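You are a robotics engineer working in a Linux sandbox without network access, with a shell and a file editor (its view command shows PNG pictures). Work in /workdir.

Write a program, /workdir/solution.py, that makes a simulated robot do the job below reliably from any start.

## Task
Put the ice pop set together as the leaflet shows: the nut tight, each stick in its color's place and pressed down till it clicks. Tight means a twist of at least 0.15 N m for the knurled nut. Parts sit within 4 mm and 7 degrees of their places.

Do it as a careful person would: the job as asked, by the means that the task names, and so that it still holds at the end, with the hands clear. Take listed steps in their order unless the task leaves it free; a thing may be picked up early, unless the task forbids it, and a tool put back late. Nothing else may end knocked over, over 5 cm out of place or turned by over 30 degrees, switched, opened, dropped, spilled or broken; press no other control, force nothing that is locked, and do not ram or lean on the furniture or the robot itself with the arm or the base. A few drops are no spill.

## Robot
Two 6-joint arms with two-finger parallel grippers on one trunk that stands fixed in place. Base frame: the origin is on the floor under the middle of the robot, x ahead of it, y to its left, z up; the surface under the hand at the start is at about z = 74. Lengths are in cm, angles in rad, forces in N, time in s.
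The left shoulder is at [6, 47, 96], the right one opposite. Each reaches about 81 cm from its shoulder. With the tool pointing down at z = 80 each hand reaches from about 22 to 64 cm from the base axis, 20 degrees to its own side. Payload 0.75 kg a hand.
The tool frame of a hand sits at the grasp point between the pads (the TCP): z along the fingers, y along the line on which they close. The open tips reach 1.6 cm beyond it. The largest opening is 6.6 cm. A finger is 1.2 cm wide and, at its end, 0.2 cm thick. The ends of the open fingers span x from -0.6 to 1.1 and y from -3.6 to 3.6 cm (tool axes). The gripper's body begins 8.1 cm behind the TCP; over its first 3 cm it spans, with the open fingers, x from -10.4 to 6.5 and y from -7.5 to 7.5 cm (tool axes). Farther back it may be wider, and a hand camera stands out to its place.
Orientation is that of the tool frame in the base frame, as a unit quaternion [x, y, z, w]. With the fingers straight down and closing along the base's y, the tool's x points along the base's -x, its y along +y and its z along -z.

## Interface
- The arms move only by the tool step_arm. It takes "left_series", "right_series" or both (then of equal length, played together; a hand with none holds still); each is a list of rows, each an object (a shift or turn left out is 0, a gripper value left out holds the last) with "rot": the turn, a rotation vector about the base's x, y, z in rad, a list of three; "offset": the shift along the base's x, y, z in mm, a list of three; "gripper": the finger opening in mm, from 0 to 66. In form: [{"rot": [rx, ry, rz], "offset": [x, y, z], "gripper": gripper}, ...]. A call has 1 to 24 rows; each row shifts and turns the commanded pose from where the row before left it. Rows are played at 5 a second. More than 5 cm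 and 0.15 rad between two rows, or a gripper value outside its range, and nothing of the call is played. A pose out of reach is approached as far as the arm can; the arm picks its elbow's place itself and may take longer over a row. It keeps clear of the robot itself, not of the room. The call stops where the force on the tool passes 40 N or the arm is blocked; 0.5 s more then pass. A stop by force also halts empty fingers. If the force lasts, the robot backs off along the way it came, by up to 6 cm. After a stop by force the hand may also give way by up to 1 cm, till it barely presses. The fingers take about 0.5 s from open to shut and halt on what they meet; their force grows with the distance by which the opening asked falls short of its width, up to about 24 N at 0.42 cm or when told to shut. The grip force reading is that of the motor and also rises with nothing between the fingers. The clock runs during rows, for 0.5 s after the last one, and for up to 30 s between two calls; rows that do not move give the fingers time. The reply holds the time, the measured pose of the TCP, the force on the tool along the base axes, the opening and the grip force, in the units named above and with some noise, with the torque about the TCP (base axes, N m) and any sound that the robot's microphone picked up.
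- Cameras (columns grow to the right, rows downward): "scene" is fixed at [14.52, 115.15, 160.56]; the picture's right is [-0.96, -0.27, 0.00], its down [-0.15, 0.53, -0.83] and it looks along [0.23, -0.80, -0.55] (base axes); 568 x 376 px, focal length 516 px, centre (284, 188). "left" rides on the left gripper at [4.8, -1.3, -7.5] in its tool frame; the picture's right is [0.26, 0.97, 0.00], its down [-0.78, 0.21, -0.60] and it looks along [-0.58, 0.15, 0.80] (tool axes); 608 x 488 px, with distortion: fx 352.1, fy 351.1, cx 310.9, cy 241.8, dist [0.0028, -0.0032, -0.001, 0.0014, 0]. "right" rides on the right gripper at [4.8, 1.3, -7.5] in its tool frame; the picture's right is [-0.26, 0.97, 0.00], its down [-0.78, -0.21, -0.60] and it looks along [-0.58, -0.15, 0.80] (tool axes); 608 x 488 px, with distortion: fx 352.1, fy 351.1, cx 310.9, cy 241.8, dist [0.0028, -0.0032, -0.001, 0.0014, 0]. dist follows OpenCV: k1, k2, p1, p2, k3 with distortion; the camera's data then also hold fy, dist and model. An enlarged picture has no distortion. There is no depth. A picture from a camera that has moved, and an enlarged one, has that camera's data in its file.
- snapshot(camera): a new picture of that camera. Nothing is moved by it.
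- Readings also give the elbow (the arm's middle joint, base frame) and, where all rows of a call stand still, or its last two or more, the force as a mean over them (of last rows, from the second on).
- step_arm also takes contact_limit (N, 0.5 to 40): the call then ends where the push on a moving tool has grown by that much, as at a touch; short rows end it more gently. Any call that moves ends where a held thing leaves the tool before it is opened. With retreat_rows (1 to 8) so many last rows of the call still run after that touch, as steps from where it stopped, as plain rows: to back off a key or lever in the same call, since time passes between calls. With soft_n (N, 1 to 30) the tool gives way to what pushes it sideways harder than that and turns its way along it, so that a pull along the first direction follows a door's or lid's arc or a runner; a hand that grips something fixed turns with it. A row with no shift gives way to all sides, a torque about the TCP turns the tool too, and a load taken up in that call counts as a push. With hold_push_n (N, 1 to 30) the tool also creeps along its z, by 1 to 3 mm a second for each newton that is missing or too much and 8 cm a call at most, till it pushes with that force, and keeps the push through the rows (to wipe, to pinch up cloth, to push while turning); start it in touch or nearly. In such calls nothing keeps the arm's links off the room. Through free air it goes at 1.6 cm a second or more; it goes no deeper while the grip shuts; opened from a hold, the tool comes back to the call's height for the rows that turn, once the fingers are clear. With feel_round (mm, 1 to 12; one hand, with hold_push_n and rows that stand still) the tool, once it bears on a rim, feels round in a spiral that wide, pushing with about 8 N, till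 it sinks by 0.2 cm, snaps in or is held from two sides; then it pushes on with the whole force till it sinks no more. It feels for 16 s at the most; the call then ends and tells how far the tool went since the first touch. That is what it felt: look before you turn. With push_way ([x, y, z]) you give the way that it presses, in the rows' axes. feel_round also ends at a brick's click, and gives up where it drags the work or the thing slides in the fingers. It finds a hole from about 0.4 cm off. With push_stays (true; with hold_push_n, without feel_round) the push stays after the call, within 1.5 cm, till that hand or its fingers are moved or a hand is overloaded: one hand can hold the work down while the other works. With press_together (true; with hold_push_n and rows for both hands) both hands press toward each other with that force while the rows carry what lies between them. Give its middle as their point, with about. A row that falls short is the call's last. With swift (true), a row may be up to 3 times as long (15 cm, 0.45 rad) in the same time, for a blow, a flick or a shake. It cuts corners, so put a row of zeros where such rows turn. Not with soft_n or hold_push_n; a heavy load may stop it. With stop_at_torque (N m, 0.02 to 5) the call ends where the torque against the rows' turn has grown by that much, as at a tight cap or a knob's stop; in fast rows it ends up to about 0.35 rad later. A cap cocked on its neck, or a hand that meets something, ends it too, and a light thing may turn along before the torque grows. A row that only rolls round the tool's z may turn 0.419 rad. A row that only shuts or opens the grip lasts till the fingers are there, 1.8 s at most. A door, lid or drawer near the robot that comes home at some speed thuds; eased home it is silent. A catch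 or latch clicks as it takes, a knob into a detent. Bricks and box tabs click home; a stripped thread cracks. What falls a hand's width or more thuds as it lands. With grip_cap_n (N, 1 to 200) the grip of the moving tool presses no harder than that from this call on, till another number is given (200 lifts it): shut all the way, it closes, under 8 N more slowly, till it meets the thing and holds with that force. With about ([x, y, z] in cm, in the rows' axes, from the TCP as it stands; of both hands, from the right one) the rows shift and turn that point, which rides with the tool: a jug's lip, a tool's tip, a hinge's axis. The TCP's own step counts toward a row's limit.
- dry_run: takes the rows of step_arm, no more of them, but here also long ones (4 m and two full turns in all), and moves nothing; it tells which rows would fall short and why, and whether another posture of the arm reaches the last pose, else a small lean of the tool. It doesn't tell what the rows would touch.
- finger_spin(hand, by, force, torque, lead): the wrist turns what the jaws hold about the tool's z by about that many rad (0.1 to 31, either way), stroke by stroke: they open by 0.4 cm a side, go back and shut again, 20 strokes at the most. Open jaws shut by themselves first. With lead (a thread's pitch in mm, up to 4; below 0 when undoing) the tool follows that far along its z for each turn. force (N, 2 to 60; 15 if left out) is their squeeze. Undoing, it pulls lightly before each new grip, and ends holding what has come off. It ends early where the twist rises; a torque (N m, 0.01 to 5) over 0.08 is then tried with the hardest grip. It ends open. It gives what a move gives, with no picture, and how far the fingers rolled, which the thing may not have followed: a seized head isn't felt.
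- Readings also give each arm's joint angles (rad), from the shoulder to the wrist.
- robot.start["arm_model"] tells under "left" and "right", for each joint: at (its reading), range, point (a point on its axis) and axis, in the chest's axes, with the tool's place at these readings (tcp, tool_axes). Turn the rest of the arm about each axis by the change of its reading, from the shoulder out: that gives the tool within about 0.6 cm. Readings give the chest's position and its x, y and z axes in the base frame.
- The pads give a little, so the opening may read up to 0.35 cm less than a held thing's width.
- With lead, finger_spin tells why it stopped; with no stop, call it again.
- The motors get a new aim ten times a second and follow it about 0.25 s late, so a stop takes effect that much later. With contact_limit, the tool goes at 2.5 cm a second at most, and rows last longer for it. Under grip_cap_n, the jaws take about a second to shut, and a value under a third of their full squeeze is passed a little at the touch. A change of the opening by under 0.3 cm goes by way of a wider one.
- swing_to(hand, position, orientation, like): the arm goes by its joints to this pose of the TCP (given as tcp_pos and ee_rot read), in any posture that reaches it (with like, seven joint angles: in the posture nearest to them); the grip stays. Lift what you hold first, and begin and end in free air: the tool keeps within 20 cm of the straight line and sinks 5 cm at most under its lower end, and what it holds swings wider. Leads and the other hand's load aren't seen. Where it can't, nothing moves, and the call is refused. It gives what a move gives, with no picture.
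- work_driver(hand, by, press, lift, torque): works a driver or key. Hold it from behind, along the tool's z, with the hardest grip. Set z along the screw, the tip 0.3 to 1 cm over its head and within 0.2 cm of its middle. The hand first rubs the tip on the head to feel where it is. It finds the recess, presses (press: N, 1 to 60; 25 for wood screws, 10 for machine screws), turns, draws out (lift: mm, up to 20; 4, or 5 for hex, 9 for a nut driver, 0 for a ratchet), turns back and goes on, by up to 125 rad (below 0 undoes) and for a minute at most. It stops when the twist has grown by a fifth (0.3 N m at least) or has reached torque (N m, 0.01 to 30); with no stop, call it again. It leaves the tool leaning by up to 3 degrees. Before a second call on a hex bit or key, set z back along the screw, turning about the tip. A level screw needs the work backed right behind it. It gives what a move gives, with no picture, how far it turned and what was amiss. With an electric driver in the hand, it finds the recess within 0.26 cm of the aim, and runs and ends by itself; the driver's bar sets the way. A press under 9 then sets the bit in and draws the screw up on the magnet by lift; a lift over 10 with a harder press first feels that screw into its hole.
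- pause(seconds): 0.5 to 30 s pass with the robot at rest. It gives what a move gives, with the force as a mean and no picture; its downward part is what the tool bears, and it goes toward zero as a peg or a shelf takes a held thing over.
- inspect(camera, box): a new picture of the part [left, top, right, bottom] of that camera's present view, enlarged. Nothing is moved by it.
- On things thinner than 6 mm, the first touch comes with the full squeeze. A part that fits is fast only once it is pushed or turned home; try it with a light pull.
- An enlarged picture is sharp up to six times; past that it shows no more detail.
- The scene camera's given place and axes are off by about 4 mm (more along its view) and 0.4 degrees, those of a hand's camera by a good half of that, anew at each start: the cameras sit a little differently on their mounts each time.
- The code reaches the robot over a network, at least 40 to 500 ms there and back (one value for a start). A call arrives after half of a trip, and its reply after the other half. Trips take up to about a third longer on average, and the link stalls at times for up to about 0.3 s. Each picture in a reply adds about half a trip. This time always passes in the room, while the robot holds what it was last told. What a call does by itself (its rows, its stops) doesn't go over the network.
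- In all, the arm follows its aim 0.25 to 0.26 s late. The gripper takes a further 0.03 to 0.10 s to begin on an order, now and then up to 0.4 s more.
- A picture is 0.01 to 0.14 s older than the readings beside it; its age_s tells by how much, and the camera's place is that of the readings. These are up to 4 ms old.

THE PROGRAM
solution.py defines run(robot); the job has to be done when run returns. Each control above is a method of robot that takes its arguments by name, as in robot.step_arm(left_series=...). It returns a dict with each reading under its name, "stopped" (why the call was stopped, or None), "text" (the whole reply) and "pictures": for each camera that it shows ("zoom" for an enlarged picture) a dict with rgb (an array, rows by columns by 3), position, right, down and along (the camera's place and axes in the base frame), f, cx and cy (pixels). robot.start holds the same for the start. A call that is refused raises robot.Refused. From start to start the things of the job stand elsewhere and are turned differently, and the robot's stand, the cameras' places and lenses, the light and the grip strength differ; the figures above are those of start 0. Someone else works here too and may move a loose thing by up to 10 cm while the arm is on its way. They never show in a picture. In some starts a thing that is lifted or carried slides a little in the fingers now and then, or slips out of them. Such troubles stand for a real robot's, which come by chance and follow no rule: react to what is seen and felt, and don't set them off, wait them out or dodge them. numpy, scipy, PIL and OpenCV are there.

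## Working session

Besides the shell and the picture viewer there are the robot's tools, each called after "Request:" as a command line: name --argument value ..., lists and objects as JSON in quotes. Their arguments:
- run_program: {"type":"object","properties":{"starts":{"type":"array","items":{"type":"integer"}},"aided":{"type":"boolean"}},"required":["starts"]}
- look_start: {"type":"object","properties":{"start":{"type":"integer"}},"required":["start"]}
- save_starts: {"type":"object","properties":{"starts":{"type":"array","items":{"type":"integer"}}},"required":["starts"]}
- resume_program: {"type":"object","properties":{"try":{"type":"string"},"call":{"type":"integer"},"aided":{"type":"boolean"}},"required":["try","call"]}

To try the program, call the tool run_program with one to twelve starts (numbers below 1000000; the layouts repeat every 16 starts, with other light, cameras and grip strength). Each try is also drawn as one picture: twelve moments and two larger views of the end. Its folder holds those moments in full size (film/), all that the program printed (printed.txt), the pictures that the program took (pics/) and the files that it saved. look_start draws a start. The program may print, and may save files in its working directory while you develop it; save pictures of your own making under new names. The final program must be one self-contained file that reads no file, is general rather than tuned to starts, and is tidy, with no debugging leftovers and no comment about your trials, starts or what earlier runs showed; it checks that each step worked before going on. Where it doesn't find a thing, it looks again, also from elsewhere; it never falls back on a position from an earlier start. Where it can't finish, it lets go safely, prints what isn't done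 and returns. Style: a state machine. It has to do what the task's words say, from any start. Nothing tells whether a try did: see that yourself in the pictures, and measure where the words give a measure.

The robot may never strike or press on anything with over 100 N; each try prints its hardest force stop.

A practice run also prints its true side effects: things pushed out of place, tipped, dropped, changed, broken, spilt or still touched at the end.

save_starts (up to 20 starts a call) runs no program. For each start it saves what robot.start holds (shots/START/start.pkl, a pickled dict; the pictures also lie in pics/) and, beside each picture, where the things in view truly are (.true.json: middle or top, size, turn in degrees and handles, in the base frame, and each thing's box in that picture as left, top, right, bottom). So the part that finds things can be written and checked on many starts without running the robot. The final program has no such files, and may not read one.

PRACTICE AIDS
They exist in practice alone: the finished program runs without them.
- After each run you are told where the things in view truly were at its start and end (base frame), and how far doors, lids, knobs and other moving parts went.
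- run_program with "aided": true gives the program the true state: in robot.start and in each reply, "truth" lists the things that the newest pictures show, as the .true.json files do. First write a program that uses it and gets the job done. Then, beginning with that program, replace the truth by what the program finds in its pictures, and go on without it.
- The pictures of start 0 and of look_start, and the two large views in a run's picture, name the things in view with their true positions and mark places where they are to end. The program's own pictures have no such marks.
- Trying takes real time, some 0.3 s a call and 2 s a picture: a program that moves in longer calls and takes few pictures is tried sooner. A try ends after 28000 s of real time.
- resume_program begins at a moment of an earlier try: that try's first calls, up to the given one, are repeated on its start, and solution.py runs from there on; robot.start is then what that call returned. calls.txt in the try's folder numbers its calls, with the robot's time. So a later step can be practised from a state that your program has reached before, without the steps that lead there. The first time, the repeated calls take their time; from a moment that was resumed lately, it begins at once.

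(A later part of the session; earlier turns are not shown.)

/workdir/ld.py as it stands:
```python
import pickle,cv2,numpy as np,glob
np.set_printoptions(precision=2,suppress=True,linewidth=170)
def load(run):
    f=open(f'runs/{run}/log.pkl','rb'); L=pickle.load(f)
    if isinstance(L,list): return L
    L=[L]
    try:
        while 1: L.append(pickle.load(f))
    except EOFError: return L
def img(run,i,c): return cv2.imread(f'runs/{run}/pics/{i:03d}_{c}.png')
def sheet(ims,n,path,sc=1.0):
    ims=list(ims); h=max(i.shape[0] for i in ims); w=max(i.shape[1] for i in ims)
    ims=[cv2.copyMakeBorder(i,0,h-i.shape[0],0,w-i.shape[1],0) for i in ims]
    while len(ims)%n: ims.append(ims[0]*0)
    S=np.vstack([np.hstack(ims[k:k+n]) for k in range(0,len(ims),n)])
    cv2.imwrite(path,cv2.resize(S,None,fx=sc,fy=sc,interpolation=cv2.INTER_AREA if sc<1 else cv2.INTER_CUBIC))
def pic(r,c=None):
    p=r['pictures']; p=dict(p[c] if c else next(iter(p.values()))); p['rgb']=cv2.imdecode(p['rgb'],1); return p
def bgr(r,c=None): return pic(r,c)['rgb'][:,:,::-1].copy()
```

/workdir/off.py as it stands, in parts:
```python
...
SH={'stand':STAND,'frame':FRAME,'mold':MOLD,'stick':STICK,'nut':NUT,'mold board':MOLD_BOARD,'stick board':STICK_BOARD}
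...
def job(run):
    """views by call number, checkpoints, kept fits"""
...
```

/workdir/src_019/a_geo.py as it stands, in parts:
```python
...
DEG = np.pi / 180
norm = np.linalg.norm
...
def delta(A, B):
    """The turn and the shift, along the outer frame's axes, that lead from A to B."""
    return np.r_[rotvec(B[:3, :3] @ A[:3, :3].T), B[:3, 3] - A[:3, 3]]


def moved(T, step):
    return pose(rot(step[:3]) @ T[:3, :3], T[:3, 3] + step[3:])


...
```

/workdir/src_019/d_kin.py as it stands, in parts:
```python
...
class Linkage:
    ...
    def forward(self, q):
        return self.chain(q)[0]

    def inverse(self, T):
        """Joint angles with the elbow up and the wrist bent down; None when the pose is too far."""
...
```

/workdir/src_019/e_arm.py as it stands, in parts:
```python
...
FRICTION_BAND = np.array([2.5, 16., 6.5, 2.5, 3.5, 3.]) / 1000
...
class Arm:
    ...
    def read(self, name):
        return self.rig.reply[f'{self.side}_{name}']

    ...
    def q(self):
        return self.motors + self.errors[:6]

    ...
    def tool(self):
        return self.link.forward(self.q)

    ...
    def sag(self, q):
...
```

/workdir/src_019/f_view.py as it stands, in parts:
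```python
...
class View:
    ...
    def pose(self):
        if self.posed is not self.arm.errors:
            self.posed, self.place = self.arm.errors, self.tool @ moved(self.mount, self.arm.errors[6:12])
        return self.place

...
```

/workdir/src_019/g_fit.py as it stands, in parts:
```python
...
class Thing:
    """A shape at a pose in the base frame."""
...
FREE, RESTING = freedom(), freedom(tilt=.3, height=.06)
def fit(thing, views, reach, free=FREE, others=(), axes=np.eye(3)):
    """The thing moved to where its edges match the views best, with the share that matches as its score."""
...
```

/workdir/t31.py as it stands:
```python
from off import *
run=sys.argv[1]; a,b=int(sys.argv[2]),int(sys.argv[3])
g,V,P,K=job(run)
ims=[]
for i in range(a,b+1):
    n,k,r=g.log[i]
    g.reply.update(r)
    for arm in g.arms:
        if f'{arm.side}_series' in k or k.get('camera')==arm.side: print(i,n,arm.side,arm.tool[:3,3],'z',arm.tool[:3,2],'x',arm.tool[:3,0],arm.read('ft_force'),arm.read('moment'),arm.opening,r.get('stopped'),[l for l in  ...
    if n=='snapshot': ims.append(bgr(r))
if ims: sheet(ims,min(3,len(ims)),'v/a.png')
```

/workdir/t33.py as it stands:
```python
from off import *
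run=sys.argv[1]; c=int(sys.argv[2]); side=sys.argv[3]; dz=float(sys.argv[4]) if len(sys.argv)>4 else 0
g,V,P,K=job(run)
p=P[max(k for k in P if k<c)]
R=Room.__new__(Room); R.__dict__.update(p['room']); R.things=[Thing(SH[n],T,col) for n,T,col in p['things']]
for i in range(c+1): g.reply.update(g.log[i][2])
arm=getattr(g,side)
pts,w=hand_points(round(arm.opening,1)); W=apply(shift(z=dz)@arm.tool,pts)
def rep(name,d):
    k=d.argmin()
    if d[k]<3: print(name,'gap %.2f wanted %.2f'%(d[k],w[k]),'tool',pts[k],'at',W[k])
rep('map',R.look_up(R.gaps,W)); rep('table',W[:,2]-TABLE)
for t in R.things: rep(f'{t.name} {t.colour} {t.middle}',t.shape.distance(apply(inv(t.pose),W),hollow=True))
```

```bash
cd /workdir; export OMP_NUM_THREADS=1; grep -E "^\[3[5-7][0-9]\]" runs/019_start15/trace.txt | cut -c1-220; python t31.py 019_start15 361 372; python t33.py 019_start15 368 left; python t33.py 019_start15 369 left
```

```text
[352] load mold 0.65 29.98 [ 0.53  1.56  0.35  0.16 -0.02  0.55] 2.47
[352] locate frame 0.65 65.27 [-0.01 -0.01 -0.08 -0.02  0.01 -0.05]
[354] sink mold 4.50 [-0.12 -0.18  4.59]
[355] sink mold 2.00 [-0.19 -0.06  2.05]
[358] sink mold -0.10 [ 0.07 -0.02  0.07]
[361] locate mold 0.66 37.27 [ 0.04 -0.01 -0.18  0.02  0.03  0.02]
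[361] STATE MOLDS clock 617.50 cpu 83.72 MB 389
[361] seize mold [ 34.76 -14.19  78.4 ] left neck 4.50 tilt 30.07 then 30.00 cost 2.80 [0.  0.  3.5]
[364] locate mold 0.85 32.29 [ 0.01  0.01 -0.07 -0.04 -0.01  0.02]
[369] TROUBLE the left hand is held back
[369] STATE RECOVER clock 634.70 cpu 84.01 MB 389
[373] STATE SURVEY clock 646.00 cpu 84.08 MB 389
361 snapshot left [ 33.17  63.51 102.37] z [-0.17 -0.11 -0.98] x [-0.83 -0.51  0.21] [2.3, 0.8, 0.5] [0.03, 0.01, 0.0] 6.6 None []
362 step_arm left [38.2  15.26 89.3 ] z [-0.06  0.26 -0.96] x [-0.21  0.94  0.27] [-3.3, 4.3, -0.8] [-0.05, 0.0, 0.01] 6.61 None []
363 step_arm left [ 33.33 -13.55  87.65] z [ 0.45 -0.23 -0.86] x [ 0.77 -0.39  0.51] [0.7, -2.9, 2.6] [0.06, 0.04, 0.01] 6.61 None []
364 snapshot left [ 33.33 -13.55  87.65] z [ 0.45 -0.23 -0.86] x [ 0.77 -0.39  0.51] [0.7, -2.9, 2.6] [0.06, 0.04, 0.01] 6.61 None []
365 step_arm left [ 33.82 -14.08  85.1 ] z [ 0.45 -0.23 -0.86] x [ 0.77 -0.39  0.51] [-0.2, 1.1, 1.1] [0.06, 0.02, 0.01] 6.61 None []
366 step_arm left [ 33.78 -13.59  83.81] z [ 0.44 -0.22 -0.87] x [ 0.77 -0.4   0.49] [-0.4, -1.1, 0.5] [0.02, -0.04, 0.0] 6.61 None []
367 step_arm left [ 33.97 -13.81  84.61] z [ 0.44 -0.22 -0.87] x [ 0.77 -0.39  0.5 ] [1.4, -4.7, 0.4] [0.05, 0.06, 0.01] 6.61 None []
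368 step_arm left [ 34.67 -14.29  83.21] z [ 0.45 -0.24 -0.86] x [ 0.77 -0.38  0.51] [-0.2, 1.2, 0.5] [0.11, 0.08, 0.05] 6.61 None []
369 step_arm left [ 34.31 -13.65  81.03] z [ 0.44 -0.21 -0.87] x [ 0.77 -0.41  0.49] [0.5, -1.8, -0.3] [0.05, 0.02, 0.03] 6.61 None []
370 step_arm left [ 34.31 -13.65  81.03] z [ 0.44 -0.21 -0.87] x [ 0.77 -0.41  0.49] [0.9, -1.0, -1.3] [0.01, -0.04, 0.04] 6.61 None []
371 step_arm left [ 31.99 -12.26  84.41] z [ 0.43 -0.21 -0.88] x [ 0.77 -0.41  0.48] [2.8, -9.0, -1.6] [-0.03, 0.01, -0.01] 6.61 None []
372 step_arm left [32.8  39.25 97.88] z [-0.22  0.2  -0.96] x [-0.68  0.67  0.29] [3.2, -1.7, 0.2] [-0.02, -0.06, -0.03] 6.61 None []
mold None [ 34.76 -14.19  78.4 ] gap 0.84 wanted 0.10 tool [-0.5 -3.3  1.6] at [ 36.48 -11.53  81.54]
mold None [ 34.76 -14.19  78.4 ] gap 0.36 wanted 0.10 tool [0.5 3.3 1.6] at [ 33.89 -17.13  79.84]
stick purple [ 36.94 -19.31  76.73] gap 2.42 wanted 0.10 tool [0.5  3.52 1.6 ] at [ 33.78 -17.33  79.84]
```

View /workdir/v/a.png

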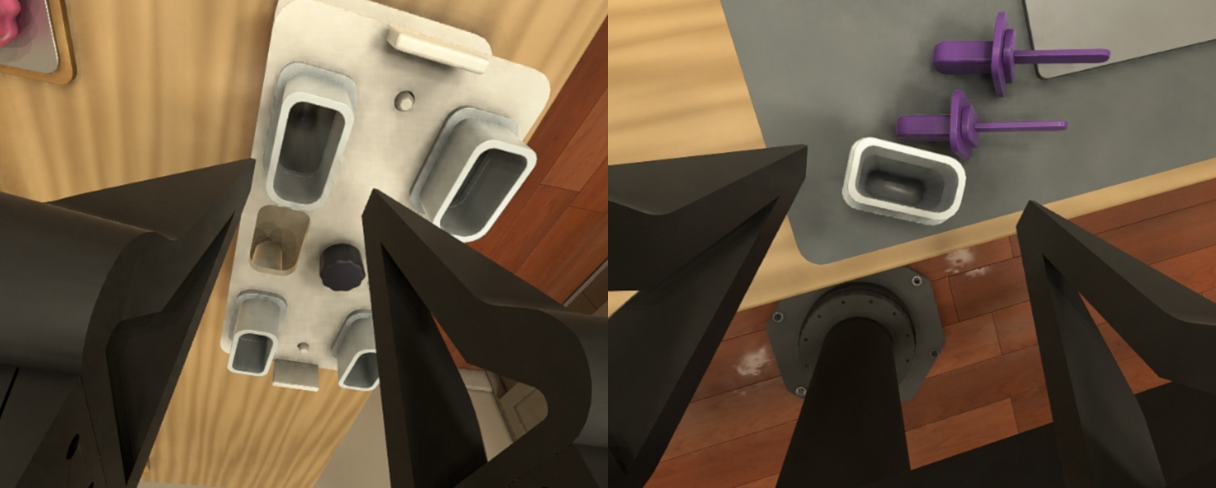

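```bash
cd /workdir; export OMP_NUM_THREADS=1; cat src/d_kin.py; cat > t34.py <<'E'
from off import *
np.set_printoptions(precision=1,suppress=True,linewidth=170)
run=sys.argv[1]; a,b=int(sys.argv[2]),int(sys.argv[3]); side=sys.argv[4]
g,V,P,K=job(run); arm=getattr(g,side)
aim=None
for i,(n,k,r) in enumerate(g.log[:b+1]):
    g.reply.update(r)
    if n=='swing_to' and k['hand']==side:
        from scipy.spatial.transform import Rotation as Ro
        aim=pose(Ro.from_quat(k['orientation']).as_matrix(),k['position'])
    if f'{side}_series' in k and aim is not None:
        for row in k[f'{side}_series']: aim=moved(aim,np.r_[row.get('rot',[0,0,0]),np.array(row.get('offset',[0,0,0]))/10])
        if i>=a:
            c=arm.nominal.inverse(aim); print(i,'q',arm.motors*1000,'cmd',c*1000,'cmd-q+sag',(c-arm.motors+arm.sag(arm.q))*1000,arm.tool[:3,3],'reach' in r['text'])
E
python t34.py 019_start15 362 370 left
```

```text
# ---------------------------------------------------------------- kinematics

JOINTS = [0, 1, 3, 4, 5, 6]


def from_quaternion(q):
    q = unit(q)
    return rot(unit(q[:3]) * 2 * np.arctan2(norm(q[:3]), q[3]))


class Linkage:
    """One arm's geometry. Joint angles count as on the right arm; the left arm's readings are mirrored."""

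    def __init__(self, start, side):
        model = start['arm_model'][side]
        self.signs = np.ones(6) if side == 'right' else np.array([-1., 1, 1, -1, 1, -1])
        shoulder, elbow, wrist = np.array(model['point'])[[1, 3, 5]]
        self.shoulder, self.foot = shoulder + start['chest position'], np.eye(3)
        self.upper, self.fore = norm(elbow - shoulder), norm(wrist - elbow)
        self.hand = norm(model['tcp'] - wrist)
        ahead = rot(EZ * self.signs[0] * model['at'][0])[:, 0]
        self.crook = np.arctan2((elbow - shoulder) @ ahead, (elbow - shoulder)[2]) - model['at'][1]
        self.low, self.high = np.array(model['range'])[JOINTS].T

    def chain(self, q):
        """The tool's pose, the joints' axes and a point on each axis."""
        base = self.foot @ rot(EZ * q[0])
        elbow = self.shoulder + base @ rot(EY * (q[1] + self.crook)) @ EZ * self.upper
        fore = base @ rot(EY * (q[1] + q[2]))
        wrist = elbow + fore[:, 2] * self.fore
        rolled = fore @ rot(EZ * q[3])
        tool = rolled @ rot(EY * q[4]) @ rot(EZ * q[5])
        axes = np.array([base[:, 2], base[:, 1], base[:, 1], fore[:, 2], rolled[:, 1], tool[:, 2]])
        points = np.array([self.shoulder, self.shoulder, elbow, wrist, wrist, wrist])
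        return pose(tool, wrist + tool[:, 2] * self.hand), axes, points

    def forward(self, q):
        return self.chain(q)[0]

    def inverse(self, T):
        """Joint angles with the elbow up and the wrist bent down; None when the pose is too far."""
        reach = (T[:3, 3] - T[:3, 2] * self.hand - self.shoulder) @ self.foot
        cosine = (reach @ reach - self.upper ** 2 - self.fore ** 2) / (2 * self.upper * self.fore)
        if abs(cosine) > 1:
            return None
        bend = np.arccos(cosine)
        lean = (np.arctan2(norm(reach[:2]), reach[2])
                - np.arctan2(self.fore * np.sin(bend), self.upper + self.fore * cosine))
        waist = heading(reach)
        W = (self.foot @ rot(EZ * waist) @ rot(EY * (lean + bend))).T @ T[:3, :3]
        return np.array([waist, lean - self.crook, bend + self.crook, np.arctan2(W[1, 2], W[0, 2]),
                         np.arccos(np.clip(W[2, 2], -1, 1)), np.arctan2(W[2, 1], -W[2, 0])])

    def slack(self, q):
        """How far the posture is from a joint's end, from a stretched elbow and from a straight wrist."""
        if q is None:
            return -1.
        return min((q - self.low).min(), (self.high - q).min(),
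                   (q[2] - self.crook - .2) * .6, (q[4] - .08) / 2, 2.4 - abs(q[3]))


362 q [-824.  567. 1325.   84. 1470.  461.] cmd [-825.   568.3 1307.5   92.7 1470.6  467.1] cmd-q+sag [ -1.   24.9 -11.2   7.8  -1.1   6.1] [38.2 15.3 89.3] False
363 q [-1243.  1016.   613.   353.  1129.  2225.] cmd [-1243.2  1004.8   620.3   352.6  1117.9  2222.1] cmd-q+sag [-0.2 19.9 13.8 -3.  -8.8 -2.9] [ 33.3 -13.6  87.7] False
365 q [-1237.  1086.   560.   351.  1110.  2224.] cmd [-1230.4  1063.6   577.1   349.6  1087.9  2218.8] cmd-q+sag [  6.6   9.2  23.6  -3.9 -19.7  -5.2] [ 33.8 -14.1  85.1] False
366 q [-1234.  1087.   595.   349.  1096.  2224.] cmd [-1226.6  1063.6   602.8   346.9  1083.6  2219.8] cmd-q+sag [  7.4   8.1  14.4  -4.6 -10.2  -4.2] [ 33.8 -13.6  83.8] False
367 q [-1232.  1091.   562.   344.  1114.  2229.] cmd [-1225.8  1063.6   570.7   346.   1100.6  2225.9] cmd-q+sag [  6.2   4.2  15.3  -0.5 -11.1  -3.1] [ 34.  -13.8  84.6] False
368 q [-1225.  1140.   517.   351.  1091.  2220.] cmd [-1218.5  1116.    541.5   352.9  1063.8  2217.3] cmd-q+sag [  6.5   7.8  31.   -0.6 -24.8  -2.7] [ 34.7 -14.3  83.2] False
369 q [-1225.  1145.   571.   349.  1065.  2224.] cmd [-1219.4  1116.    577.9   347.6  1051.9  2225. ] cmd-q+sag [  5.6   2.7  13.4  -3.8 -10.9   1. ] [ 34.3 -13.7  81. ] False
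370 q [-1225.  1145.   571.   349.  1065.  2224.] cmd [-1219.4  1116.    577.9   347.6  1051.9  2225. ] cmd-q+sag [  5.6   2.7  13.4  -3.8 -10.9   1. ] [ 34.3 -13.7  81. ] False
```

```bash
cd /workdir; export OMP_NUM_THREADS=1; cat > t35.py <<'E'
from off import *
from scipy.spatial.transform import Rotation as Ro
np.set_printoptions(precision=1,suppress=True,linewidth=170)
D=[]
for d in sorted(glob.glob('runs/019_*')):
  g,V,P,K=job(d[5:])
  for arm in g.arms:
    aim=None; side=arm.side; prev=None
    for i,(n,k,r) in enumerate(g.log):
        g.reply.update(r)
        if n=='swing_to' and k['hand']==side: aim=pose(Ro.from_quat(k['orientation']).as_matrix(),k['position'])
        if f'{side}_series' in k and aim is not None:
            cs=[arm.nominal.inverse(aim)]
            for row in k[f'{side}_series']:
                aim=moved(aim,np.r_[row.get('rot',[0,0,0]),np.array(row.get('offset',[0,0,0]))/10]); cs.append(arm.nominal.inverse(aim))
            if r['stopped'] or 'out of reach' in r['text']: aim=None; continue
            if any(c is None for c in cs) or len(cs)<5 or norm(arm.read('ft_force'))>9: continue
            dq=cs[-1]-cs[-4]
            if min(abs(dq[1]),abs(dq[2]))<.008: continue
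            D.append(np.r_[arm.q[2]-arm.link.crook,np.sign(dq[[1,2]]),(cs[-1]-arm.motors+arm.sag(arm.q))[[1,2,4]]*1000])
D=np.array(D)
for lo,hi in zip([.2,.4,.5,.6,.7,.8,1,1.3,1.6,2],[.4,.5,.6,.7,.8,1,1.3,1.6,2,3]):
    for s1 in(1,-1):
      for s2 in(1,-1):
        m=(D[:,0]>lo)&(D[:,0]<=hi)&(D[:,1]==s1)&(D[:,2]==s2)
        if m.sum()>1: print(lo,hi,s1,s2,m.sum(),D[m,3:].mean(0),D[m,3:].std(0))
E
python t35.py; grep -h "settle off" runs/019_*/trace.txt | cut -c1-100
```

```text
0.2 0.4 1 -1 4 [  2.2  40.5 -24.3] [ 6.6 16.5  4. ]
0.4 0.5 1 -1 7 [18.   1.9 -1.7] [12.9 25.2 15.3]
0.4 0.5 -1 -1 6 [-31.2   7.6  -1.2] [ 7.4 19.   9. ]
0.5 0.6 1 1 4 [15.7 19.6 -7.7] [ 9.  15.5 10.9]
0.5 0.6 1 -1 20 [17.5  1.4 -1.8] [15.3 26.1 12.9]
0.5 0.6 -1 -1 3 [-31.4   6.1  -1.1] [3.7 4.8 5.1]
0.6 0.7 1 1 10 [20.2 10.7 -5.5] [ 6.7 12.7  7.5]
0.6 0.7 1 -1 37 [18.6 -2.7 -3.5] [ 7.7 13.5  9. ]
0.6 0.7 -1 1 4 [-26.2   5.3   6. ] [13.2 36.5 23.1]
0.6 0.7 -1 -1 6 [-26.8   2.1  -3.6] [ 6.1 10.3  6.3]
0.7 0.8 1 1 16 [21.7  8.  -5.7] [ 6.  12.7  9.1]
0.7 0.8 1 -1 27 [19.5 -6.5  2.5] [ 9.1 21.1 18. ]
0.7 0.8 -1 1 10 [-22.5   4.7   1.8] [ 5.1 15.6 13.4]
0.7 0.8 -1 -1 3 [-24.   -3.3  -0. ] [ 5.  13.5  7.9]
0.8 1 1 1 35 [21.1  6.9 -3.9] [ 9.5 12.9  6.9]
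0.8 1 1 -1 154 [19.3 -9.2  4.1] [ 6.5 14.7 13.3]
0.8 1 -1 1 57 [-23.    7.7  -2.2] [ 5.5 13.1 10.4]
0.8 1 -1 -1 17 [-21.3  -8.9   3.3] [ 8.1 12.9  5.4]
1 1.3 1 1 61 [19.   7.9 -5. ] [5.9 8.1 5.7]
1 1.3 1 -1 270 [ 18.  -11.    3.9] [ 6.7 14.5 13.4]
1 1.3 -1 1 98 [-22.1   6.6   1.3] [ 5.5 11.6 10.6]
1 1.3 -1 -1 24 [-25.1  -0.9  -1.1] [4.9 6.9 5.5]
1.3 1.6 1 1 114 [16.8  8.5 -5.4] [5.8 7.5 6.8]
1.3 1.6 1 -1 266 [15.4 -9.4  0.7] [6.8 8.2 8. ]
1.3 1.6 -1 1 47 [-22.6   7.3   1.8] [6.1 8.9 9. ]
1.3 1.6 -1 -1 65 [-21.4  -6.6   3.4] [4.7 7.9 8.8]
1.6 2 1 1 210 [14.4  7.6 -4.3] [5.1 6.  7. ]
1.6 2 1 -1 103 [13.6 -9.   2.5] [ 5.3  8.8 10.1]
1.6 2 -1 1 32 [-18.8   9.2  -2.6] [6.4 5.4 6. ]
1.6 2 -1 -1 103 [-19.1  -7.4   3.2] [4.8 7.2 6.7]
2 3 1 1 16 [12.8  8.  -7.1] [5.2 5.3 5.5]
2 3 1 -1 7 [ 11.7 -12.6   8.1] [ 9.5  5.7 15.2]
2 3 -1 1 5 [-16.2   5.3  -0.6] [6.3 5.  4.5]
2 3 -1 -1 8 [-16.7  -5.3   0.3] [5.5 4.5 5.1]
[182] settle off [-0.09  0.02 -0.41]
[262] settle off [ 0.03  0.29 -0.46]
[820] settle off [-0.4  -0.02 -0.36]
[442] settle off [ 0.2  -0.08  0.33]
[710] settle off [ 0.14 -0.03  0.43]
```

```bash
cd /workdir; export OMP_NUM_THREADS=1; cat > t36.py <<'E'
from off import *
for d in sorted(glob.glob(f'runs/{sys.argv[1]}*')):
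  g,V,P,K=job(d[5:]); out=[]; S=[]
  for i,w,ts in K:
    if w not in('locate','load'): continue
    p=P[max(k for k in P if k<=i)]
    T=[Thing(SH[n],T,col) for n,T,col in p['things']]
    c=max(k for k in V.calls if k<=i); v=V[c]
    for t in T:
        if t.name.endswith('board') and norm(t.middle-v.tool[:3,3])<30:
            s=fit(t,[v],.5,RESTING,[o for o in T if o is not t]+ts)
            if s.in_view>15:
                S.append(s.score)
                if s.score<.33: out.append(f'{c}:{w}:{t.name[:5]}:{s.score:.2f}/{s.in_view:.0f}')
  print(d,len(S),np.percentile(S,[5,50]),' '.join(out))
E
python t36.py 019; grep -E "seize|TROUBLE|stock|STATE" runs/019_start14/trace.txt | cut -c1-150 | head -60
```

```text
runs/019_start1 42 [0.24 0.59] 212:load:mold :0.29/51 232:load:mold :0.25/56 358:load:mold :0.30/18 371:locate:mold :0.19/92 376:load:mold :0.22/60 389:locate:mold :0.25/118 394:load:mold :0.32/69 429:locate:mold :0.24/86
runs/019_start10 26 [0.39 0.6 ] 925:locate:stick:0.31/39
runs/019_start11 29 [0.58 0.66] 
runs/019_start14 20 [0.43 0.63] 
runs/019_start15 42 [0.53 0.67] 
runs/019_start3 24 [0.39 0.63] 585:load:stick:0.09/28
runs/019_start6 30 [0.52 0.69] 
runs/019_start9 27 [0.57 0.69] 
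[0] STATE CALIBRATE clock 0.00 cpu 0.51 MB 90
[84] STATE STAND clock 147.50 cpu 66.66 MB 439
[84] seize stick pink [48.74  1.03 75.62] right blade 1.06 tilt 29.41 then 15.00 cost 1.91 [0.  0.  3.5]
[106] STATE STAND clock 218.20 cpu 68.61 MB 439
[106] seize stand [57.79  0.34 78.39] left post 1.60 tilt 44.96 then 45.00 cost 2.32 [0.  0.  3.5]
[129] STATE STAND clock 265.40 cpu 69.51 MB 439
[129] STATE FRAME clock 265.40 cpu 69.51 MB 439
[133] seize frame [61.73 28.84 77.18] left middle 4.40 tilt 9.99 then 10.00 cost 0.39 [0.  0.  3.5]
[165] STATE FRAME clock 324.60 cpu 70.22 MB 439
[165] STATE NUT clock 324.60 cpu 70.23 MB 439
[165] seize nut [ 74.45 -26.77  74.7 ] right side 2.30 tilt 45.00 then 45.00 cost 6.70 [0.  0.  3.5]
[177] TROUBLE stopped in row 11 (right hand): the held thing left the tool; the commanded pose is now the measured one
[177] STATE RECOVER clock 345.80 cpu 71.44 MB 439
[186] STATE SURVEY clock 362.80 cpu 71.57 MB 439
[268] stock nut 0.10 95.03
[268] STATE STAND clock 504.10 cpu 84.02 MB 439
[268] STATE FRAME clock 504.10 cpu 84.04 MB 439
[268] STATE NUT clock 504.10 cpu 84.06 MB 439
[268] TROUBLE no loose nut can be taken
[268] STATE RECOVER clock 504.10 cpu 112.50 MB 439
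[268] STATE SURVEY clock 504.10 cpu 112.51 MB 439
[350] STATE STAND clock 674.90 cpu 120.28 MB 439
[350] STATE FRAME clock 674.90 cpu 120.32 MB 439
[350] STATE NUT clock 674.90 cpu 120.33 MB 439
[350] seize nut [ 74.71 -25.17  74.81] right side 2.30 tilt 49.61 then 42.41 cost 32.22 [0.  0.  3.5]
[369] TROUBLE the nut does not come down to the table
[369] STATE RECOVER clock 736.80 cpu 151.04 MB 439
[387] STATE SURVEY clock 776.40 cpu 153.50 MB 439
[469] stock stick board 0.18 1353.20
[469] stock stick 0.34 232.36
[469] stock stick 0.00 202.07
[469] stock stick 0.08 235.56
[469] STATE STAND clock 916.60 cpu 178.13 MB 496
[469] STATE FRAME clock 916.60 cpu 178.18 MB 496
[469] STATE NUT clock 916.60 cpu 178.20 MB 496
[469] seize nut [ 75.08 -25.42  74.81] right side 2.30 tilt 51.44 then 35.96 cost 20.39 [0.  0.  3.5]
[492] STATE NUT clock 988.30 cpu 228.76 MB 496
[492] seize nut [38.25  0.84 75.15] left side 2.30 tilt 42.49 then 45.00 cost 6.80 [0.  0.  3.5]
[523] STATE NUT clock 1064.60 cpu 242.09 MB 496
[523] seize nut [45.9  81.52 74.79] left top 2.30 tilt 0.00 then 0.00 cost 0.14 [0.  0.  3.5]
[544] STATE SCREW clock 1101.70 cpu 242.53 MB 496
[624] STATE TIGHTEN clock 1234.70 cpu 243.59 MB 496
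[664] STATE MOLDS clock 1277.70 cpu 243.97 MB 496
[664] seize mold [38.3  36.59 78.41] left neck 2.50 tilt 0.35 then 0.00 cost 0.03 [0.  0.  3.5]
[688] STATE MOLDS clock 1314.80 cpu 244.71 MB 496
[688] seize mold [43.07 45.95 78.41] left neck 2.50 tilt 0.05 then 0.00 cost 0.04 [0.  0.  3.5]
[707] STATE MOLDS clock 1346.30 cpu 245.36 MB 496
[707] seize mold [37.14 25.8  78.42] left neck 2.50 tilt 0.30 then 0.00 cost 0.06 [0.  0.  3.5]
[727] STATE MOLDS clock 1380.90 cpu 245.95 MB 496
[727] seize mold [40.94 11.72 78.42] left neck 2.50 tilt 0.25 then 0.00 cost 0.08 [0.  0.  3.5]
[748] STATE MOLDS clock 1418.40 cpu 246.45 MB 496
[748] seize mold [58.88 49.43 78.4 ] left neck 2.50 tilt 0.28 then 0.00 cost 0.34 [0.  0.  3.5]
[770] STATE MOLDS clock 1457.20 cpu 247.00 MB 496
[770] seize mold [73.88 26.92 78.39] left neck 4.50 tilt 40.15 then 40.00 cost 2.40 [0.  0.  3.5]
[797] STATE MOLDS clock 1503.80 cpu 247.43 MB 496
[797] STATE STICKS clock 1503.80 cpu 247.46 MB 496
[797] seize stick blue [ 39.38 -20.2   76.74] right blade 0.30 tilt 10.72 then 55.00 cost 0.59 [0.  0.  3.5]
[832] STATE STICKS clock 1570.20 cpu 251.74 MB 496
[832] seize stick pink [ 54.75 -42.89  75.8 ] right blade 1.06 tilt 1.39 then 55.00 cost 0.61 [0.  0.  3.5]
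[869] STATE STICKS clock 1636.30 cpu 254.82 MB 496
```

```bash
cd /workdir; export OMP_NUM_THREADS=1; python t31.py 019_start14 166 177; cp v/a.png v/b.png; grep -E "^\[(16[5-9]|17[0-9]|35[0-9]|36[0-9]|4[7-9][0-9]|5[0-2][0-9])\]" runs/019_start14/trace.txt | cut -c1-170
```

```text
166 step_arm right [ 73.9  -27.08  80.98] z [ 0.62  0.35 -0.7 ] x [-0.6  -0.35 -0.71] [1.8, 0.7, 1.1] [0.0, 0.13, 0.03] 4.51 None []
167 snapshot right [ 73.9  -27.08  80.98] z [ 0.62  0.35 -0.7 ] x [-0.6  -0.35 -0.71] [1.8, 0.7, 1.1] [0.0, 0.13, 0.03] 4.51 None []
168 step_arm right [ 73.93 -27.09  78.35] z [ 0.63  0.34 -0.7 ] x [-0.62 -0.34 -0.71] [-4.6, -0.7, 1.0] [-0.02, 0.11, 0.08] 4.51 None []
169 step_arm right [ 73.84 -27.2   78.05] z [ 0.63  0.33 -0.7 ] x [-0.62 -0.33 -0.71] [1.2, -0.8, 1.9] [0.0, 0.06, 0.05] 4.51 None []
170 step_arm right [ 73.4  -27.18  77.33] z [ 0.62  0.33 -0.72] x [-0.63 -0.34 -0.7 ] [3.2, -0.5, 0.4] [-0.02, 0.03, 0.02] 4.51 None []
171 step_arm right [ 73.69 -27.03  78.  ] z [ 0.62  0.34 -0.71] x [-0.62 -0.34 -0.7 ] [-5.1, -0.1, 0.3] [-0.03, -0.06, -0.06] 4.51 None []
172 step_arm right [ 73.87 -27.08  76.18] z [ 0.63  0.34 -0.7 ] x [-0.62 -0.34 -0.71] [-5.1, -0.7, 2.3] [-0.05, 0.11, 0.05] 4.51 None []
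173 step_arm right [ 73.77 -27.24  75.7 ] z [ 0.64  0.33 -0.7 ] x [-0.61 -0.33 -0.72] [-0.5, -1.9, 5.6] [-0.12, 0.14, -0.02] 4.5 None []
174 step_arm right [ 73.77 -27.28  75.63] z [ 0.64  0.33 -0.69] x [-0.61 -0.33 -0.72] [2.5, -0.2, 4.4] [-0.06, 0.1, 0.05] 2.3 None []
175 step_arm right [ 73.48 -27.3   78.34] z [ 0.63  0.34 -0.7 ] x [-0.62 -0.32 -0.71] [6.6, 1.3, -2.9] [-0.01, -0.09, -0.01] 2.3 None []
176 snapshot right [ 73.48 -27.3   78.34] z [ 0.63  0.34 -0.7 ] x [-0.62 -0.32 -0.71] [6.6, 1.3, -2.9] [-0.01, -0.09, -0.01] 2.3 None []
177 step_arm right [ 67.42 -21.99  87.34] z [ 0.64  0.32 -0.7 ] x [-0.63 -0.31 -0.72] [-4.8, -3.2, 0.2] [0.06, -0.04, 0.06] 0.0 stopped in row 11 (right hand): the held thing left the tool; the commanded pose is now the measured one ['heard: thud']
[165] locate frame 0.75 82.53 [ 0.04 -0.01  0.17 -0.01  0.08 -0.  ]
[165] STATE FRAME clock 324.60 cpu 70.22 MB 439
[165] STATE NUT clock 324.60 cpu 70.23 MB 439
[165] seize nut [ 74.45 -26.77  74.7 ] right side 2.30 tilt 45.00 then 45.00 cost 6.70 [0.  0.  3.5]
[167] locate nut 0.67 8.25 [-0.02 -0.   -1.41 -0.04  0.01  0.02]
[174] grip nut side 2.30 2.30 [ 0.37 -0.95 -0.45  0.04 -0.15 -0.02]
[176] load nut 0.75 6.13 [-0.    0.02  0.    0.08 -0.01 -0.19] 2.30
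[177] step_arm >> heard: thud | stopped in row 11 (right hand): the held thing left the tool; the commanded pose is now the measured one
[177] TROUBLE stopped in row 11 (right hand): the held thing left the tool; the commanded pose is now the measured one
[177] STATE RECOVER clock 345.80 cpu 71.44 MB 439
[350] set 0.76 [ 0.06 -0.03 -0.01 -0.02 -0.01  0.01]
[350] things 17
[350] STATE STAND clock 674.90 cpu 120.28 MB 439
[350] STATE FRAME clock 674.90 cpu 120.32 MB 439
[350] STATE NUT clock 674.90 cpu 120.33 MB 439
[350] seize nut [ 74.71 -25.17  74.81] right side 2.30 tilt 49.61 then 42.41 cost 32.22 [0.  0.  3.5]
[352] locate nut 0.68 3.88 [ 0.   -0.01  1.21  0.05 -0.01  0.  ]
[360] grip nut side 2.30 2.25 [ 0.44 -0.93  0.53  0.13  0.08  0.1 ]
[362] load nut 0.69 4.95 [ 0.    0.01 -0.01  0.01 -0.07 -0.05] 2.25
[365] load nut 0.71 4.75 [ 0.01  0.01 -0.01 -0.09  0.06 -0.05] 2.25
[368] sink nut 0.90 [0.21 0.14 1.52]
[369] sink nut -0.15 [ 0.32 -0.08  1.18]
[369] TROUBLE the nut does not come down to the table
[369] STATE RECOVER clock 736.80 cpu 151.04 MB 439
[471] locate nut 0.76 8.58 [-0.   -0.02 -3.69 -0.02 -0.05  0.04]
[477] grip nut side 2.30 2.26 [-0.35 -0.06  0.14  0.02 -0.23 -0.04]
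[479] load nut 0.74 4.61 [-0.   -0.    0.    0.08 -0.09 -0.12] 2.26
[482] load nut 0.75 4.41 [-0.   -0.    0.   -0.08  0.01 -0.03] 2.26
[484] sink nut 0.90 [-0.06 -0.07  0.96]
[485] sink nut -0.15 [-0.14  0.01  0.1 ]
[492] again nut 0.78 [ 3.5   0.9  -1.91  0.23  0.32 -0.06]
[492] STATE NUT clock 988.30 cpu 228.76 MB 496
[492] seize nut [38.25  0.84 75.15] left side 2.30 tilt 42.49 then 45.00 cost 6.80 [0.  0.  3.5]
[497] locate nut 0.72 10.39 [0.04 0.06 0.45 0.03 0.01 0.02]
[506] grip nut side 2.30 2.24 [ 0.13  0.48 -0.55 -0.06  0.11 -0.14]
[508] load nut 0.69 6.49 [ 0.    0.01 -0.   -0.03 -0.06 -0.18] 2.24
[511] load nut 0.74 6.67 [ 0.    0.02 -0.    0.09  0.05 -0.03] 2.24
[515] sink nut 0.90 [0.44 0.16 1.67]
[516] sink nut -0.15 [0.29 0.04 0.44]
[523] again nut 0.81 [ 0.26 -0.38  0.11  0.4   0.02 -0.05]
[523] STATE NUT clock 1064.60 cpu 242.09 MB 496
[523] seize nut [45.9  81.52 74.79] left top 2.30 tilt 0.00 then 0.00 cost 0.14 [0.  0.  3.5]
[525] locate nut 0.74 11.41 [-0.02  0.01  1.03  0.01 -0.02  0.01]
```

View /workdir/v/b.png

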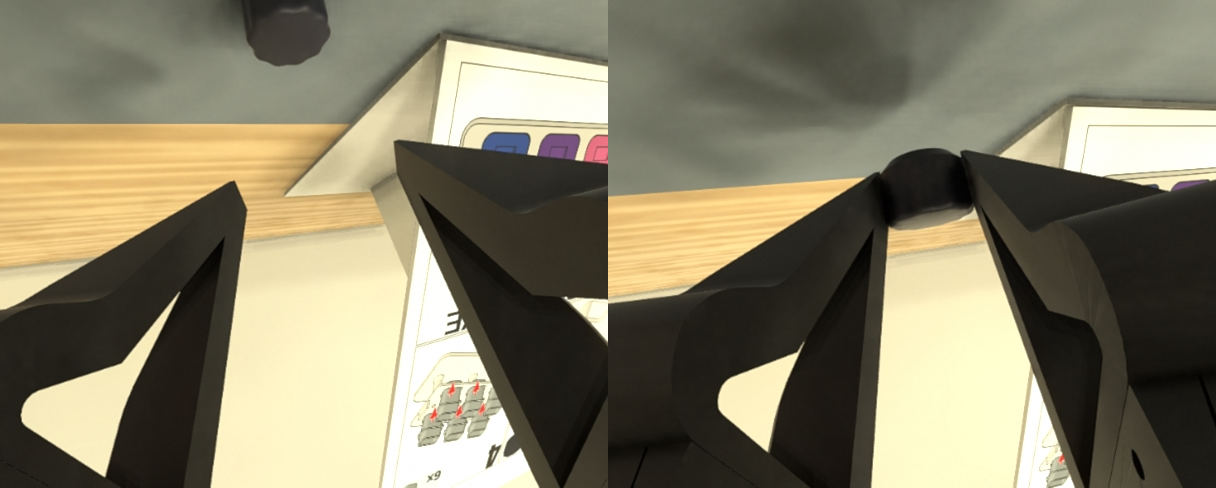

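```bash
cd /workdir; export OMP_NUM_THREADS=1; python t31.py 019_start14 512 517;  python t31.py 019_start14 364 370; python t34.py 019_start14 364 370 right;  python t34.py 019_start14 512 517 left
```

```text
512 step_arm left [44.7  81.67 77.31] z [ 0.69 -0.16 -0.71] x [-0.68  0.19 -0.71] [-2.4, -3.9, 1.1] [0.13, 0.08, 0.03] 2.24 None []
513 step_arm left [44.67 81.31 77.6 ] z [ 0.68 -0.19 -0.7 ] x [-0.68  0.19 -0.71] [-2.9, -3.3, 1.2] [0.11, 0.03, 0.1] 2.24 None []
514 step_arm left [44.96 81.67 78.09] z [ 0.69 -0.19 -0.7 ] x [-0.67  0.18 -0.72] [-1.8, -2.8, -0.1] [0.07, -0.01, 0.1] 2.24 None []
515 step_arm left [45.34 81.78 77.78] z [ 0.7  -0.17 -0.69] x [-0.67  0.19 -0.72] [0.5, 1.0, 1.3] [-0.05, -0.06, -0.08] 2.24 None []
516 step_arm left [45.2  81.66 76.54] z [ 0.7  -0.17 -0.7 ] x [-0.67  0.19 -0.72] [-0.7, -0.9, 1.2] [-0.07, -0.05, -0.02] 2.24 None []
517 step_arm left [45.21 81.75 76.47] z [ 0.7  -0.17 -0.7 ] x [-0.67  0.19 -0.72] [-0.3, -1.5, 0.7] [-0.05, -0.08, -0.02] 4.23 None []
364 step_arm right [38.76 -4.1  79.59] z [-0.57  0.35 -0.75] x [-0.81 -0.05  0.59] [-4.5, -3.3, 1.4] [-0.04, 0.11, 0.08] 2.25 None []
365 snapshot right [38.76 -4.1  79.59] z [-0.57  0.35 -0.75] x [-0.81 -0.05  0.59] [-4.5, -3.3, 1.4] [-0.04, 0.11, 0.08] 2.25 None []
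366 step_arm right [38.89 -4.25 78.06] z [-0.56  0.35 -0.75] x [-0.81 -0.04  0.59] [1.5, 1.1, 1.4] [-0.08, 0.06, 0.04] 2.25 None []
367 step_arm right [38.7  -4.37 77.77] z [-0.56  0.35 -0.75] x [-0.81 -0.04  0.59] [1.9, 1.0, 0.8] [-0.06, 0.06, 0.08] 2.25 None []
368 step_arm right [38.99 -4.21 77.34] z [-0.56  0.36 -0.75] x [-0.81 -0.04  0.59] [-3.1, -3.4, 5.4] [-0.2, -0.04, -0.07] 2.25 None []
369 step_arm right [39.1  -4.43 77.  ] z [-0.56  0.36 -0.74] x [-0.8  -0.03  0.59] [-2.7, -7.0, 14.6] [-0.51, -0.27, -0.21] 2.25 None []
370 step_arm right [38.95 -4.46 76.31] z [-0.56  0.36 -0.74] x [-0.81 -0.04  0.59] [-0.6, -2.0, 10.1] [-0.24, -0.25, -0.01] 2.25 None []
364 q [ 702. 1054.  901.  642. 1485.  592.] cmd [ 699.7 1040.7  898.6  649.6 1474.9  583.6] cmd-q+sag [ -2.3  15.5   3.7   3.4 -12.3  -8.4] [38.8 -4.1 79.6] False
366 q [ 698. 1077.  908.  644. 1457.  572.] cmd [ 695.2 1064.7  916.6  651.5 1452.   565.9] cmd-q+sag [-2.8 16.6 14.6  3.4 -7.3 -6.1] [38.9 -4.2 78.1] False
367 q [ 698. 1077.  920.  646. 1452.  565.] cmd [ 695.  1064.7  925.7  652.4 1447.3  562.5] cmd-q+sag [-3.  16.6 11.7  2.3 -7.1 -2.5] [38.7 -4.4 77.8] False
368 q [ 696. 1096.  897.  649. 1452.  567.] cmd [ 694.9 1088.1  904.8  653.5 1436.   552.6] cmd-q+sag [ -1.1  21.   13.8   0.4 -18.4 -14.4] [39.  -4.2 77.3] False
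369 q [ 691. 1100.  902.  651. 1447.  571.] cmd [ 699.7 1110.7  909.2  649.6 1425.1  543.6] cmd-q+sag [  8.7  39.6  13.2  -5.5 -24.2 -27.4] [39.1 -4.4 77. ] False
370 q [ 693. 1112.  902.  649. 1440.  555.] cmd [ 699.7 1110.7  909.2  649.6 1425.1  543.6] cmd-q+sag [  6.7  27.6  13.2  -3.5 -17.3 -11.4] [38.9 -4.5 76.3] False
512 q [  990.   761.  1641. -1154.   829.  2126.] cmd [  988.6   745.1  1613.8 -1140.7   866.4  2099.3] cmd-q+sag [ -1.4   9.  -22.7  16.5  34.9 -26.7] [44.7 81.7 77.3] False
513 q [  993.   763.  1627. -1127.   869.  2098.] cmd [  998.2   745.1  1587.1 -1111.3   915.8  2060.8] cmd-q+sag [  5.2   7.1 -35.4  19.   44.2 -37.2] [44.7 81.3 77.6] False
514 q [  995.   763.  1611. -1129.   880.  2084.] cmd [ 1001.1   745.1  1570.9 -1112.2   929.   2053.6] cmd-q+sag [  6.1   7.2 -35.5  20.2  46.5 -30.4] [45.  81.7 78.1] False
515 q [  988.   771.  1611. -1154.   859.  2114.] cmd [  991.4   762.5  1592.5 -1141.5   891.5  2090.9] cmd-q+sag [  3.4  16.7 -13.9  15.8  30.  -23.1] [45.3 81.8 77.8] False
516 q [  988.   796.  1613. -1173.   846.  2140.] cmd [  996.4   788.2  1586.2 -1157.8   883.8  2115.1] cmd-q+sag [  8.4  17.5 -22.4  18.4  35.2 -24.9] [45.2 81.7 76.5] False
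517 q [  988.   798.  1611. -1173.   843.  2140.] cmd [  996.4   788.2  1586.2 -1157.8   883.8  2115.1] cmd-q+sag [  8.4  15.5 -20.4  18.4  38.2 -24.9] [45.2 81.7 76.5] False
```

View /workdir/v/a.png

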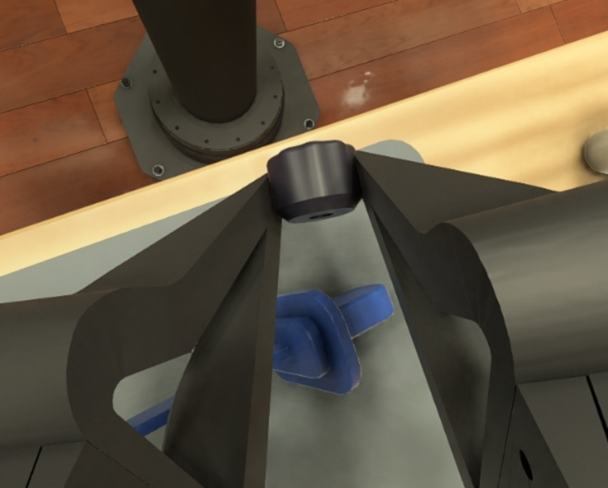

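```bash
cd /workdir; export OMP_NUM_THREADS=1; cat > t37.py <<'E'
from off import *
from scipy.spatial.transform import Rotation as Ro
np.set_printoptions(precision=2,suppress=True,linewidth=170)
for d in sys.argv[1:]:
  g,V,P,K=job(d)
  for arm in g.arms:
    aim=None; side=arm.side; D=[]
    for i,(n,k,r) in enumerate(g.log):
        g.reply.update(r)
        if n=='swing_to' and k['hand']==side: aim=pose(Ro.from_quat(k['orientation']).as_matrix(),k['position']); print(d,side,'swing',i)
        if f'{side}_series' in k and aim is not None:
            cs=[arm.nominal.inverse(aim)]
            for row in k[f'{side}_series']:
                aim=moved(aim,np.r_[row.get('rot',[0,0,0]),np.array(row.get('offset',[0,0,0]))/10]); cs.append(arm.nominal.inverse(aim))
            if r['stopped'] or 'out of reach' in r['text']: aim=None; print('lost',i); continue
            if any(c is None for c in cs) or len(cs)<5 or norm(arm.read('ft_force'))>9: continue
            dq=cs[-1]-cs[-4]
            if min(abs(dq[1]),abs(dq[2]))<.008: continue
            D.append(np.r_[i,delta(aim,arm.nominal.forward(arm.motors-arm.sag(arm.q)+np.sign(dq)*FRICTION_BAND))/[DEG,DEG,DEG,1,1,1]])
            if len(D)==10: print(side,np.median(D,0),np.std(D,0)[1:]); D=[]
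E
python t37.py 019_start14 019_start6
```

```text
019_start14 left swing 1
left [14.    0.1   0.01 -0.13 -0.02  0.04 -0.05] [0.12 0.27 0.13 0.13 0.18 0.15]
left [36.   -0.04  0.01 -0.11 -0.09 -0.03 -0.11] [0.28 0.2  0.14 0.12 0.1  0.36]
left [129.    -0.23   0.     0.14  -0.05  -0.04   0.  ] [0.19 0.59 0.18 0.09 0.15 0.41]
left [200.     0.25  -0.89  -0.36  -0.19  -0.03  -0.77] [0.94 0.69 0.12 0.06 0.06 0.18]
left [222.     0.26   0.8   -0.36  -0.16  -0.08  -0.93] [0.75 0.74 0.35 0.1  0.11 0.2 ]
left [288.     0.23  -1.03  -0.37  -0.14  -0.08  -0.71] [0.81 0.79 0.3  0.1  0.13 0.27]
left [309.     0.72   0.66  -0.27  -0.1   -0.08  -0.79] [0.81 0.74 0.24 0.12 0.09 0.18]
left [409.    -0.01  -1.08  -0.47  -0.02  -0.04  -0.75] [0.65 1.12 0.25 0.08 0.12 0.31]
left [462.     0.53   0.34  -0.35  -0.1   -0.05  -0.82] [0.88 0.84 0.56 0.08 0.11 0.14]
lost 622
019_start14 left swing 627
left [587.    -0.31  -0.12   0.04  -0.     0.03  -0.46] [0.63 0.56 0.23 0.1  0.1  0.5 ]
left [693.    -0.02   0.04  -0.18   0.07   0.04   0.04] [0.14 0.33 0.21 0.12 0.11 0.23]
left [723.5   -0.06   0.14  -0.12   0.1   -0.11   0.05] [0.27 0.35 0.18 0.11 0.15 0.3 ]
left [753.5    0.04   0.25  -0.01   0.13  -0.12   0.14] [0.15 0.34 0.16 0.07 0.08 0.27]
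left [784.     0.08  -0.09  -0.13   0.1   -0.17   0.16] [0.13 0.37 0.15 0.09 0.08 0.38]
left [848.     0.01  -0.04  -0.14   0.04  -0.11   0.19] [0.18 0.24 0.19 0.17 0.05 0.23]
left [897.    -0.13   0.04  -0.09   0.13  -0.17   0.12] [0.11 0.31 0.18 0.09 0.12 0.23]
left [956.    -0.27   0.16  -0.22   0.16  -0.17   0.08] [0.12 0.39 0.12 0.07 0.09 0.21]
left [1007.5    -0.1     0.04   -0.15    0.03   -0.14    0.13] [0.32 0.33 0.22 0.11 0.12 0.35]
019_start14 right swing 3
right [54.    0.04  0.12 -0.1   0.02 -0.04  0.01] [0.1  0.3  0.15 0.14 0.13 0.16]
right [76.   -0.05  0.06 -0.01  0.03 -0.14 -0.13] [0.18 0.2  0.17 0.1  0.07 0.19]
lost 177
019_start14 right swing 185
right [177.     0.01   0.02   0.04   0.08  -0.1    0.05] [0.14 0.37 0.19 0.13 0.16 0.2 ]
right [246.    -0.03  -0.    -0.04   0.04  -0.08   0.03] [0.22 0.14 0.14 0.1  0.09 0.21]
right [267.     0.04   0.03   0.04  -0.01  -0.03  -0.01] [0.15 0.23 0.2  0.15 0.07 0.14]
right [330.    -0.06   0.02   0.08   0.01   0.04  -0.02] [0.17 0.2  0.14 0.06 0.12 0.15]
right [350.5   -0.04   0.09   0.1   -0.02   0.12   0.11] [0.18 0.28 0.19 0.05 0.19 0.29]
right [408.    -0.03   0.36  -0.01   0.07   0.14  -0.07] [0.18 0.46 0.18 0.15 0.1  0.35]
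right [453.     0.05  -0.28   0.08   0.03   0.19   0.17] [0.15 0.23 0.15 0.11 0.13 0.17]
right [473.5   -0.01   0.16   0.13   0.1    0.22  -0.02] [0.09 0.29 0.2  0.08 0.14 0.36]
right [838.5   -0.33  -0.21   0.09   0.04   0.18   0.03] [0.15 0.31 0.22 0.1  0.13 0.23]
right [955.5   -0.17  -0.09   0.08   0.04   0.19  -0.01] [0.25 0.28 0.18 0.08 0.13 0.27]
019_start6 left swing 1
left [14.    0.02  0.03 -0.    0.05  0.09  0.06] [0.22 0.25 0.14 0.07 0.1  0.15]
left [36.   -0.08 -0.09 -0.03  0.09  0.05 -0.03] [0.27 0.23 0.15 0.11 0.11 0.28]
left [110.    -0.16   0.12  -0.25   0.04   0.    -0.23] [0.23 0.31 0.23 0.14 0.12 0.22]
lost 240
019_start6 left swing 245
left [173.     0.02  -0.04  -0.35  -0.02   0.04  -0.02] [0.21 0.13 0.26 0.07 0.13 0.12]
left [291.5   -0.2    0.18  -0.1   -0.05   0.07  -0.03] [0.2  0.29 0.14 0.1  0.14 0.11]
left [318.5   -0.23   0.16  -0.01  -0.     0.01  -0.07] [0.28 0.27 0.2  0.1  0.13 0.22]
left [348.5   -0.2    0.18  -0.06  -0.02  -0.02  -0.02] [0.27 0.14 0.2  0.05 0.13 0.12]
left [370.5   -0.29   0.19  -0.17   0.02  -0.01  -0.04] [0.25 0.22 0.11 0.11 0.08 0.28]
left [405.    -0.01   0.16  -0.14   0.06   0.02   0.02] [0.17 0.21 0.13 0.07 0.11 0.12]
left [454.5   -0.04   0.11  -0.11   0.02  -0.01   0.08] [0.23 0.13 0.19 0.1  0.13 0.18]
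left [508.    -0.1    0.07  -0.02   0.02  -0.05   0.05] [0.32 0.2  0.24 0.08 0.13 0.27]
left [557.     0.    -0.02  -0.08   0.    -0.05   0.04] [0.17 0.16 0.19 0.07 0.08 0.16]
019_start6 right swing 3
right [54.   -0.07  0.18 -0.03 -0.   -0.01 -0.07] [0.17 0.25 0.18 0.07 0.09 0.13]
right [76.   -0.04  0.01  0.01 -0.02  0.01  0.12] [0.13 0.17 0.13 0.1  0.1  0.12]
right [401.     0.05   0.05   0.14  -0.04  -0.     0.13] [0.27 0.33 0.19 0.08 0.1  0.25]
right [506.    -0.02   0.18   0.05  -0.07  -0.01   0.11] [0.2  0.3  0.19 0.08 0.11 0.17]
right [573.     0.15   0.13  -0.07  -0.16  -0.13   0.08] [0.41 0.35 0.11 0.08 0.11 0.24]
```

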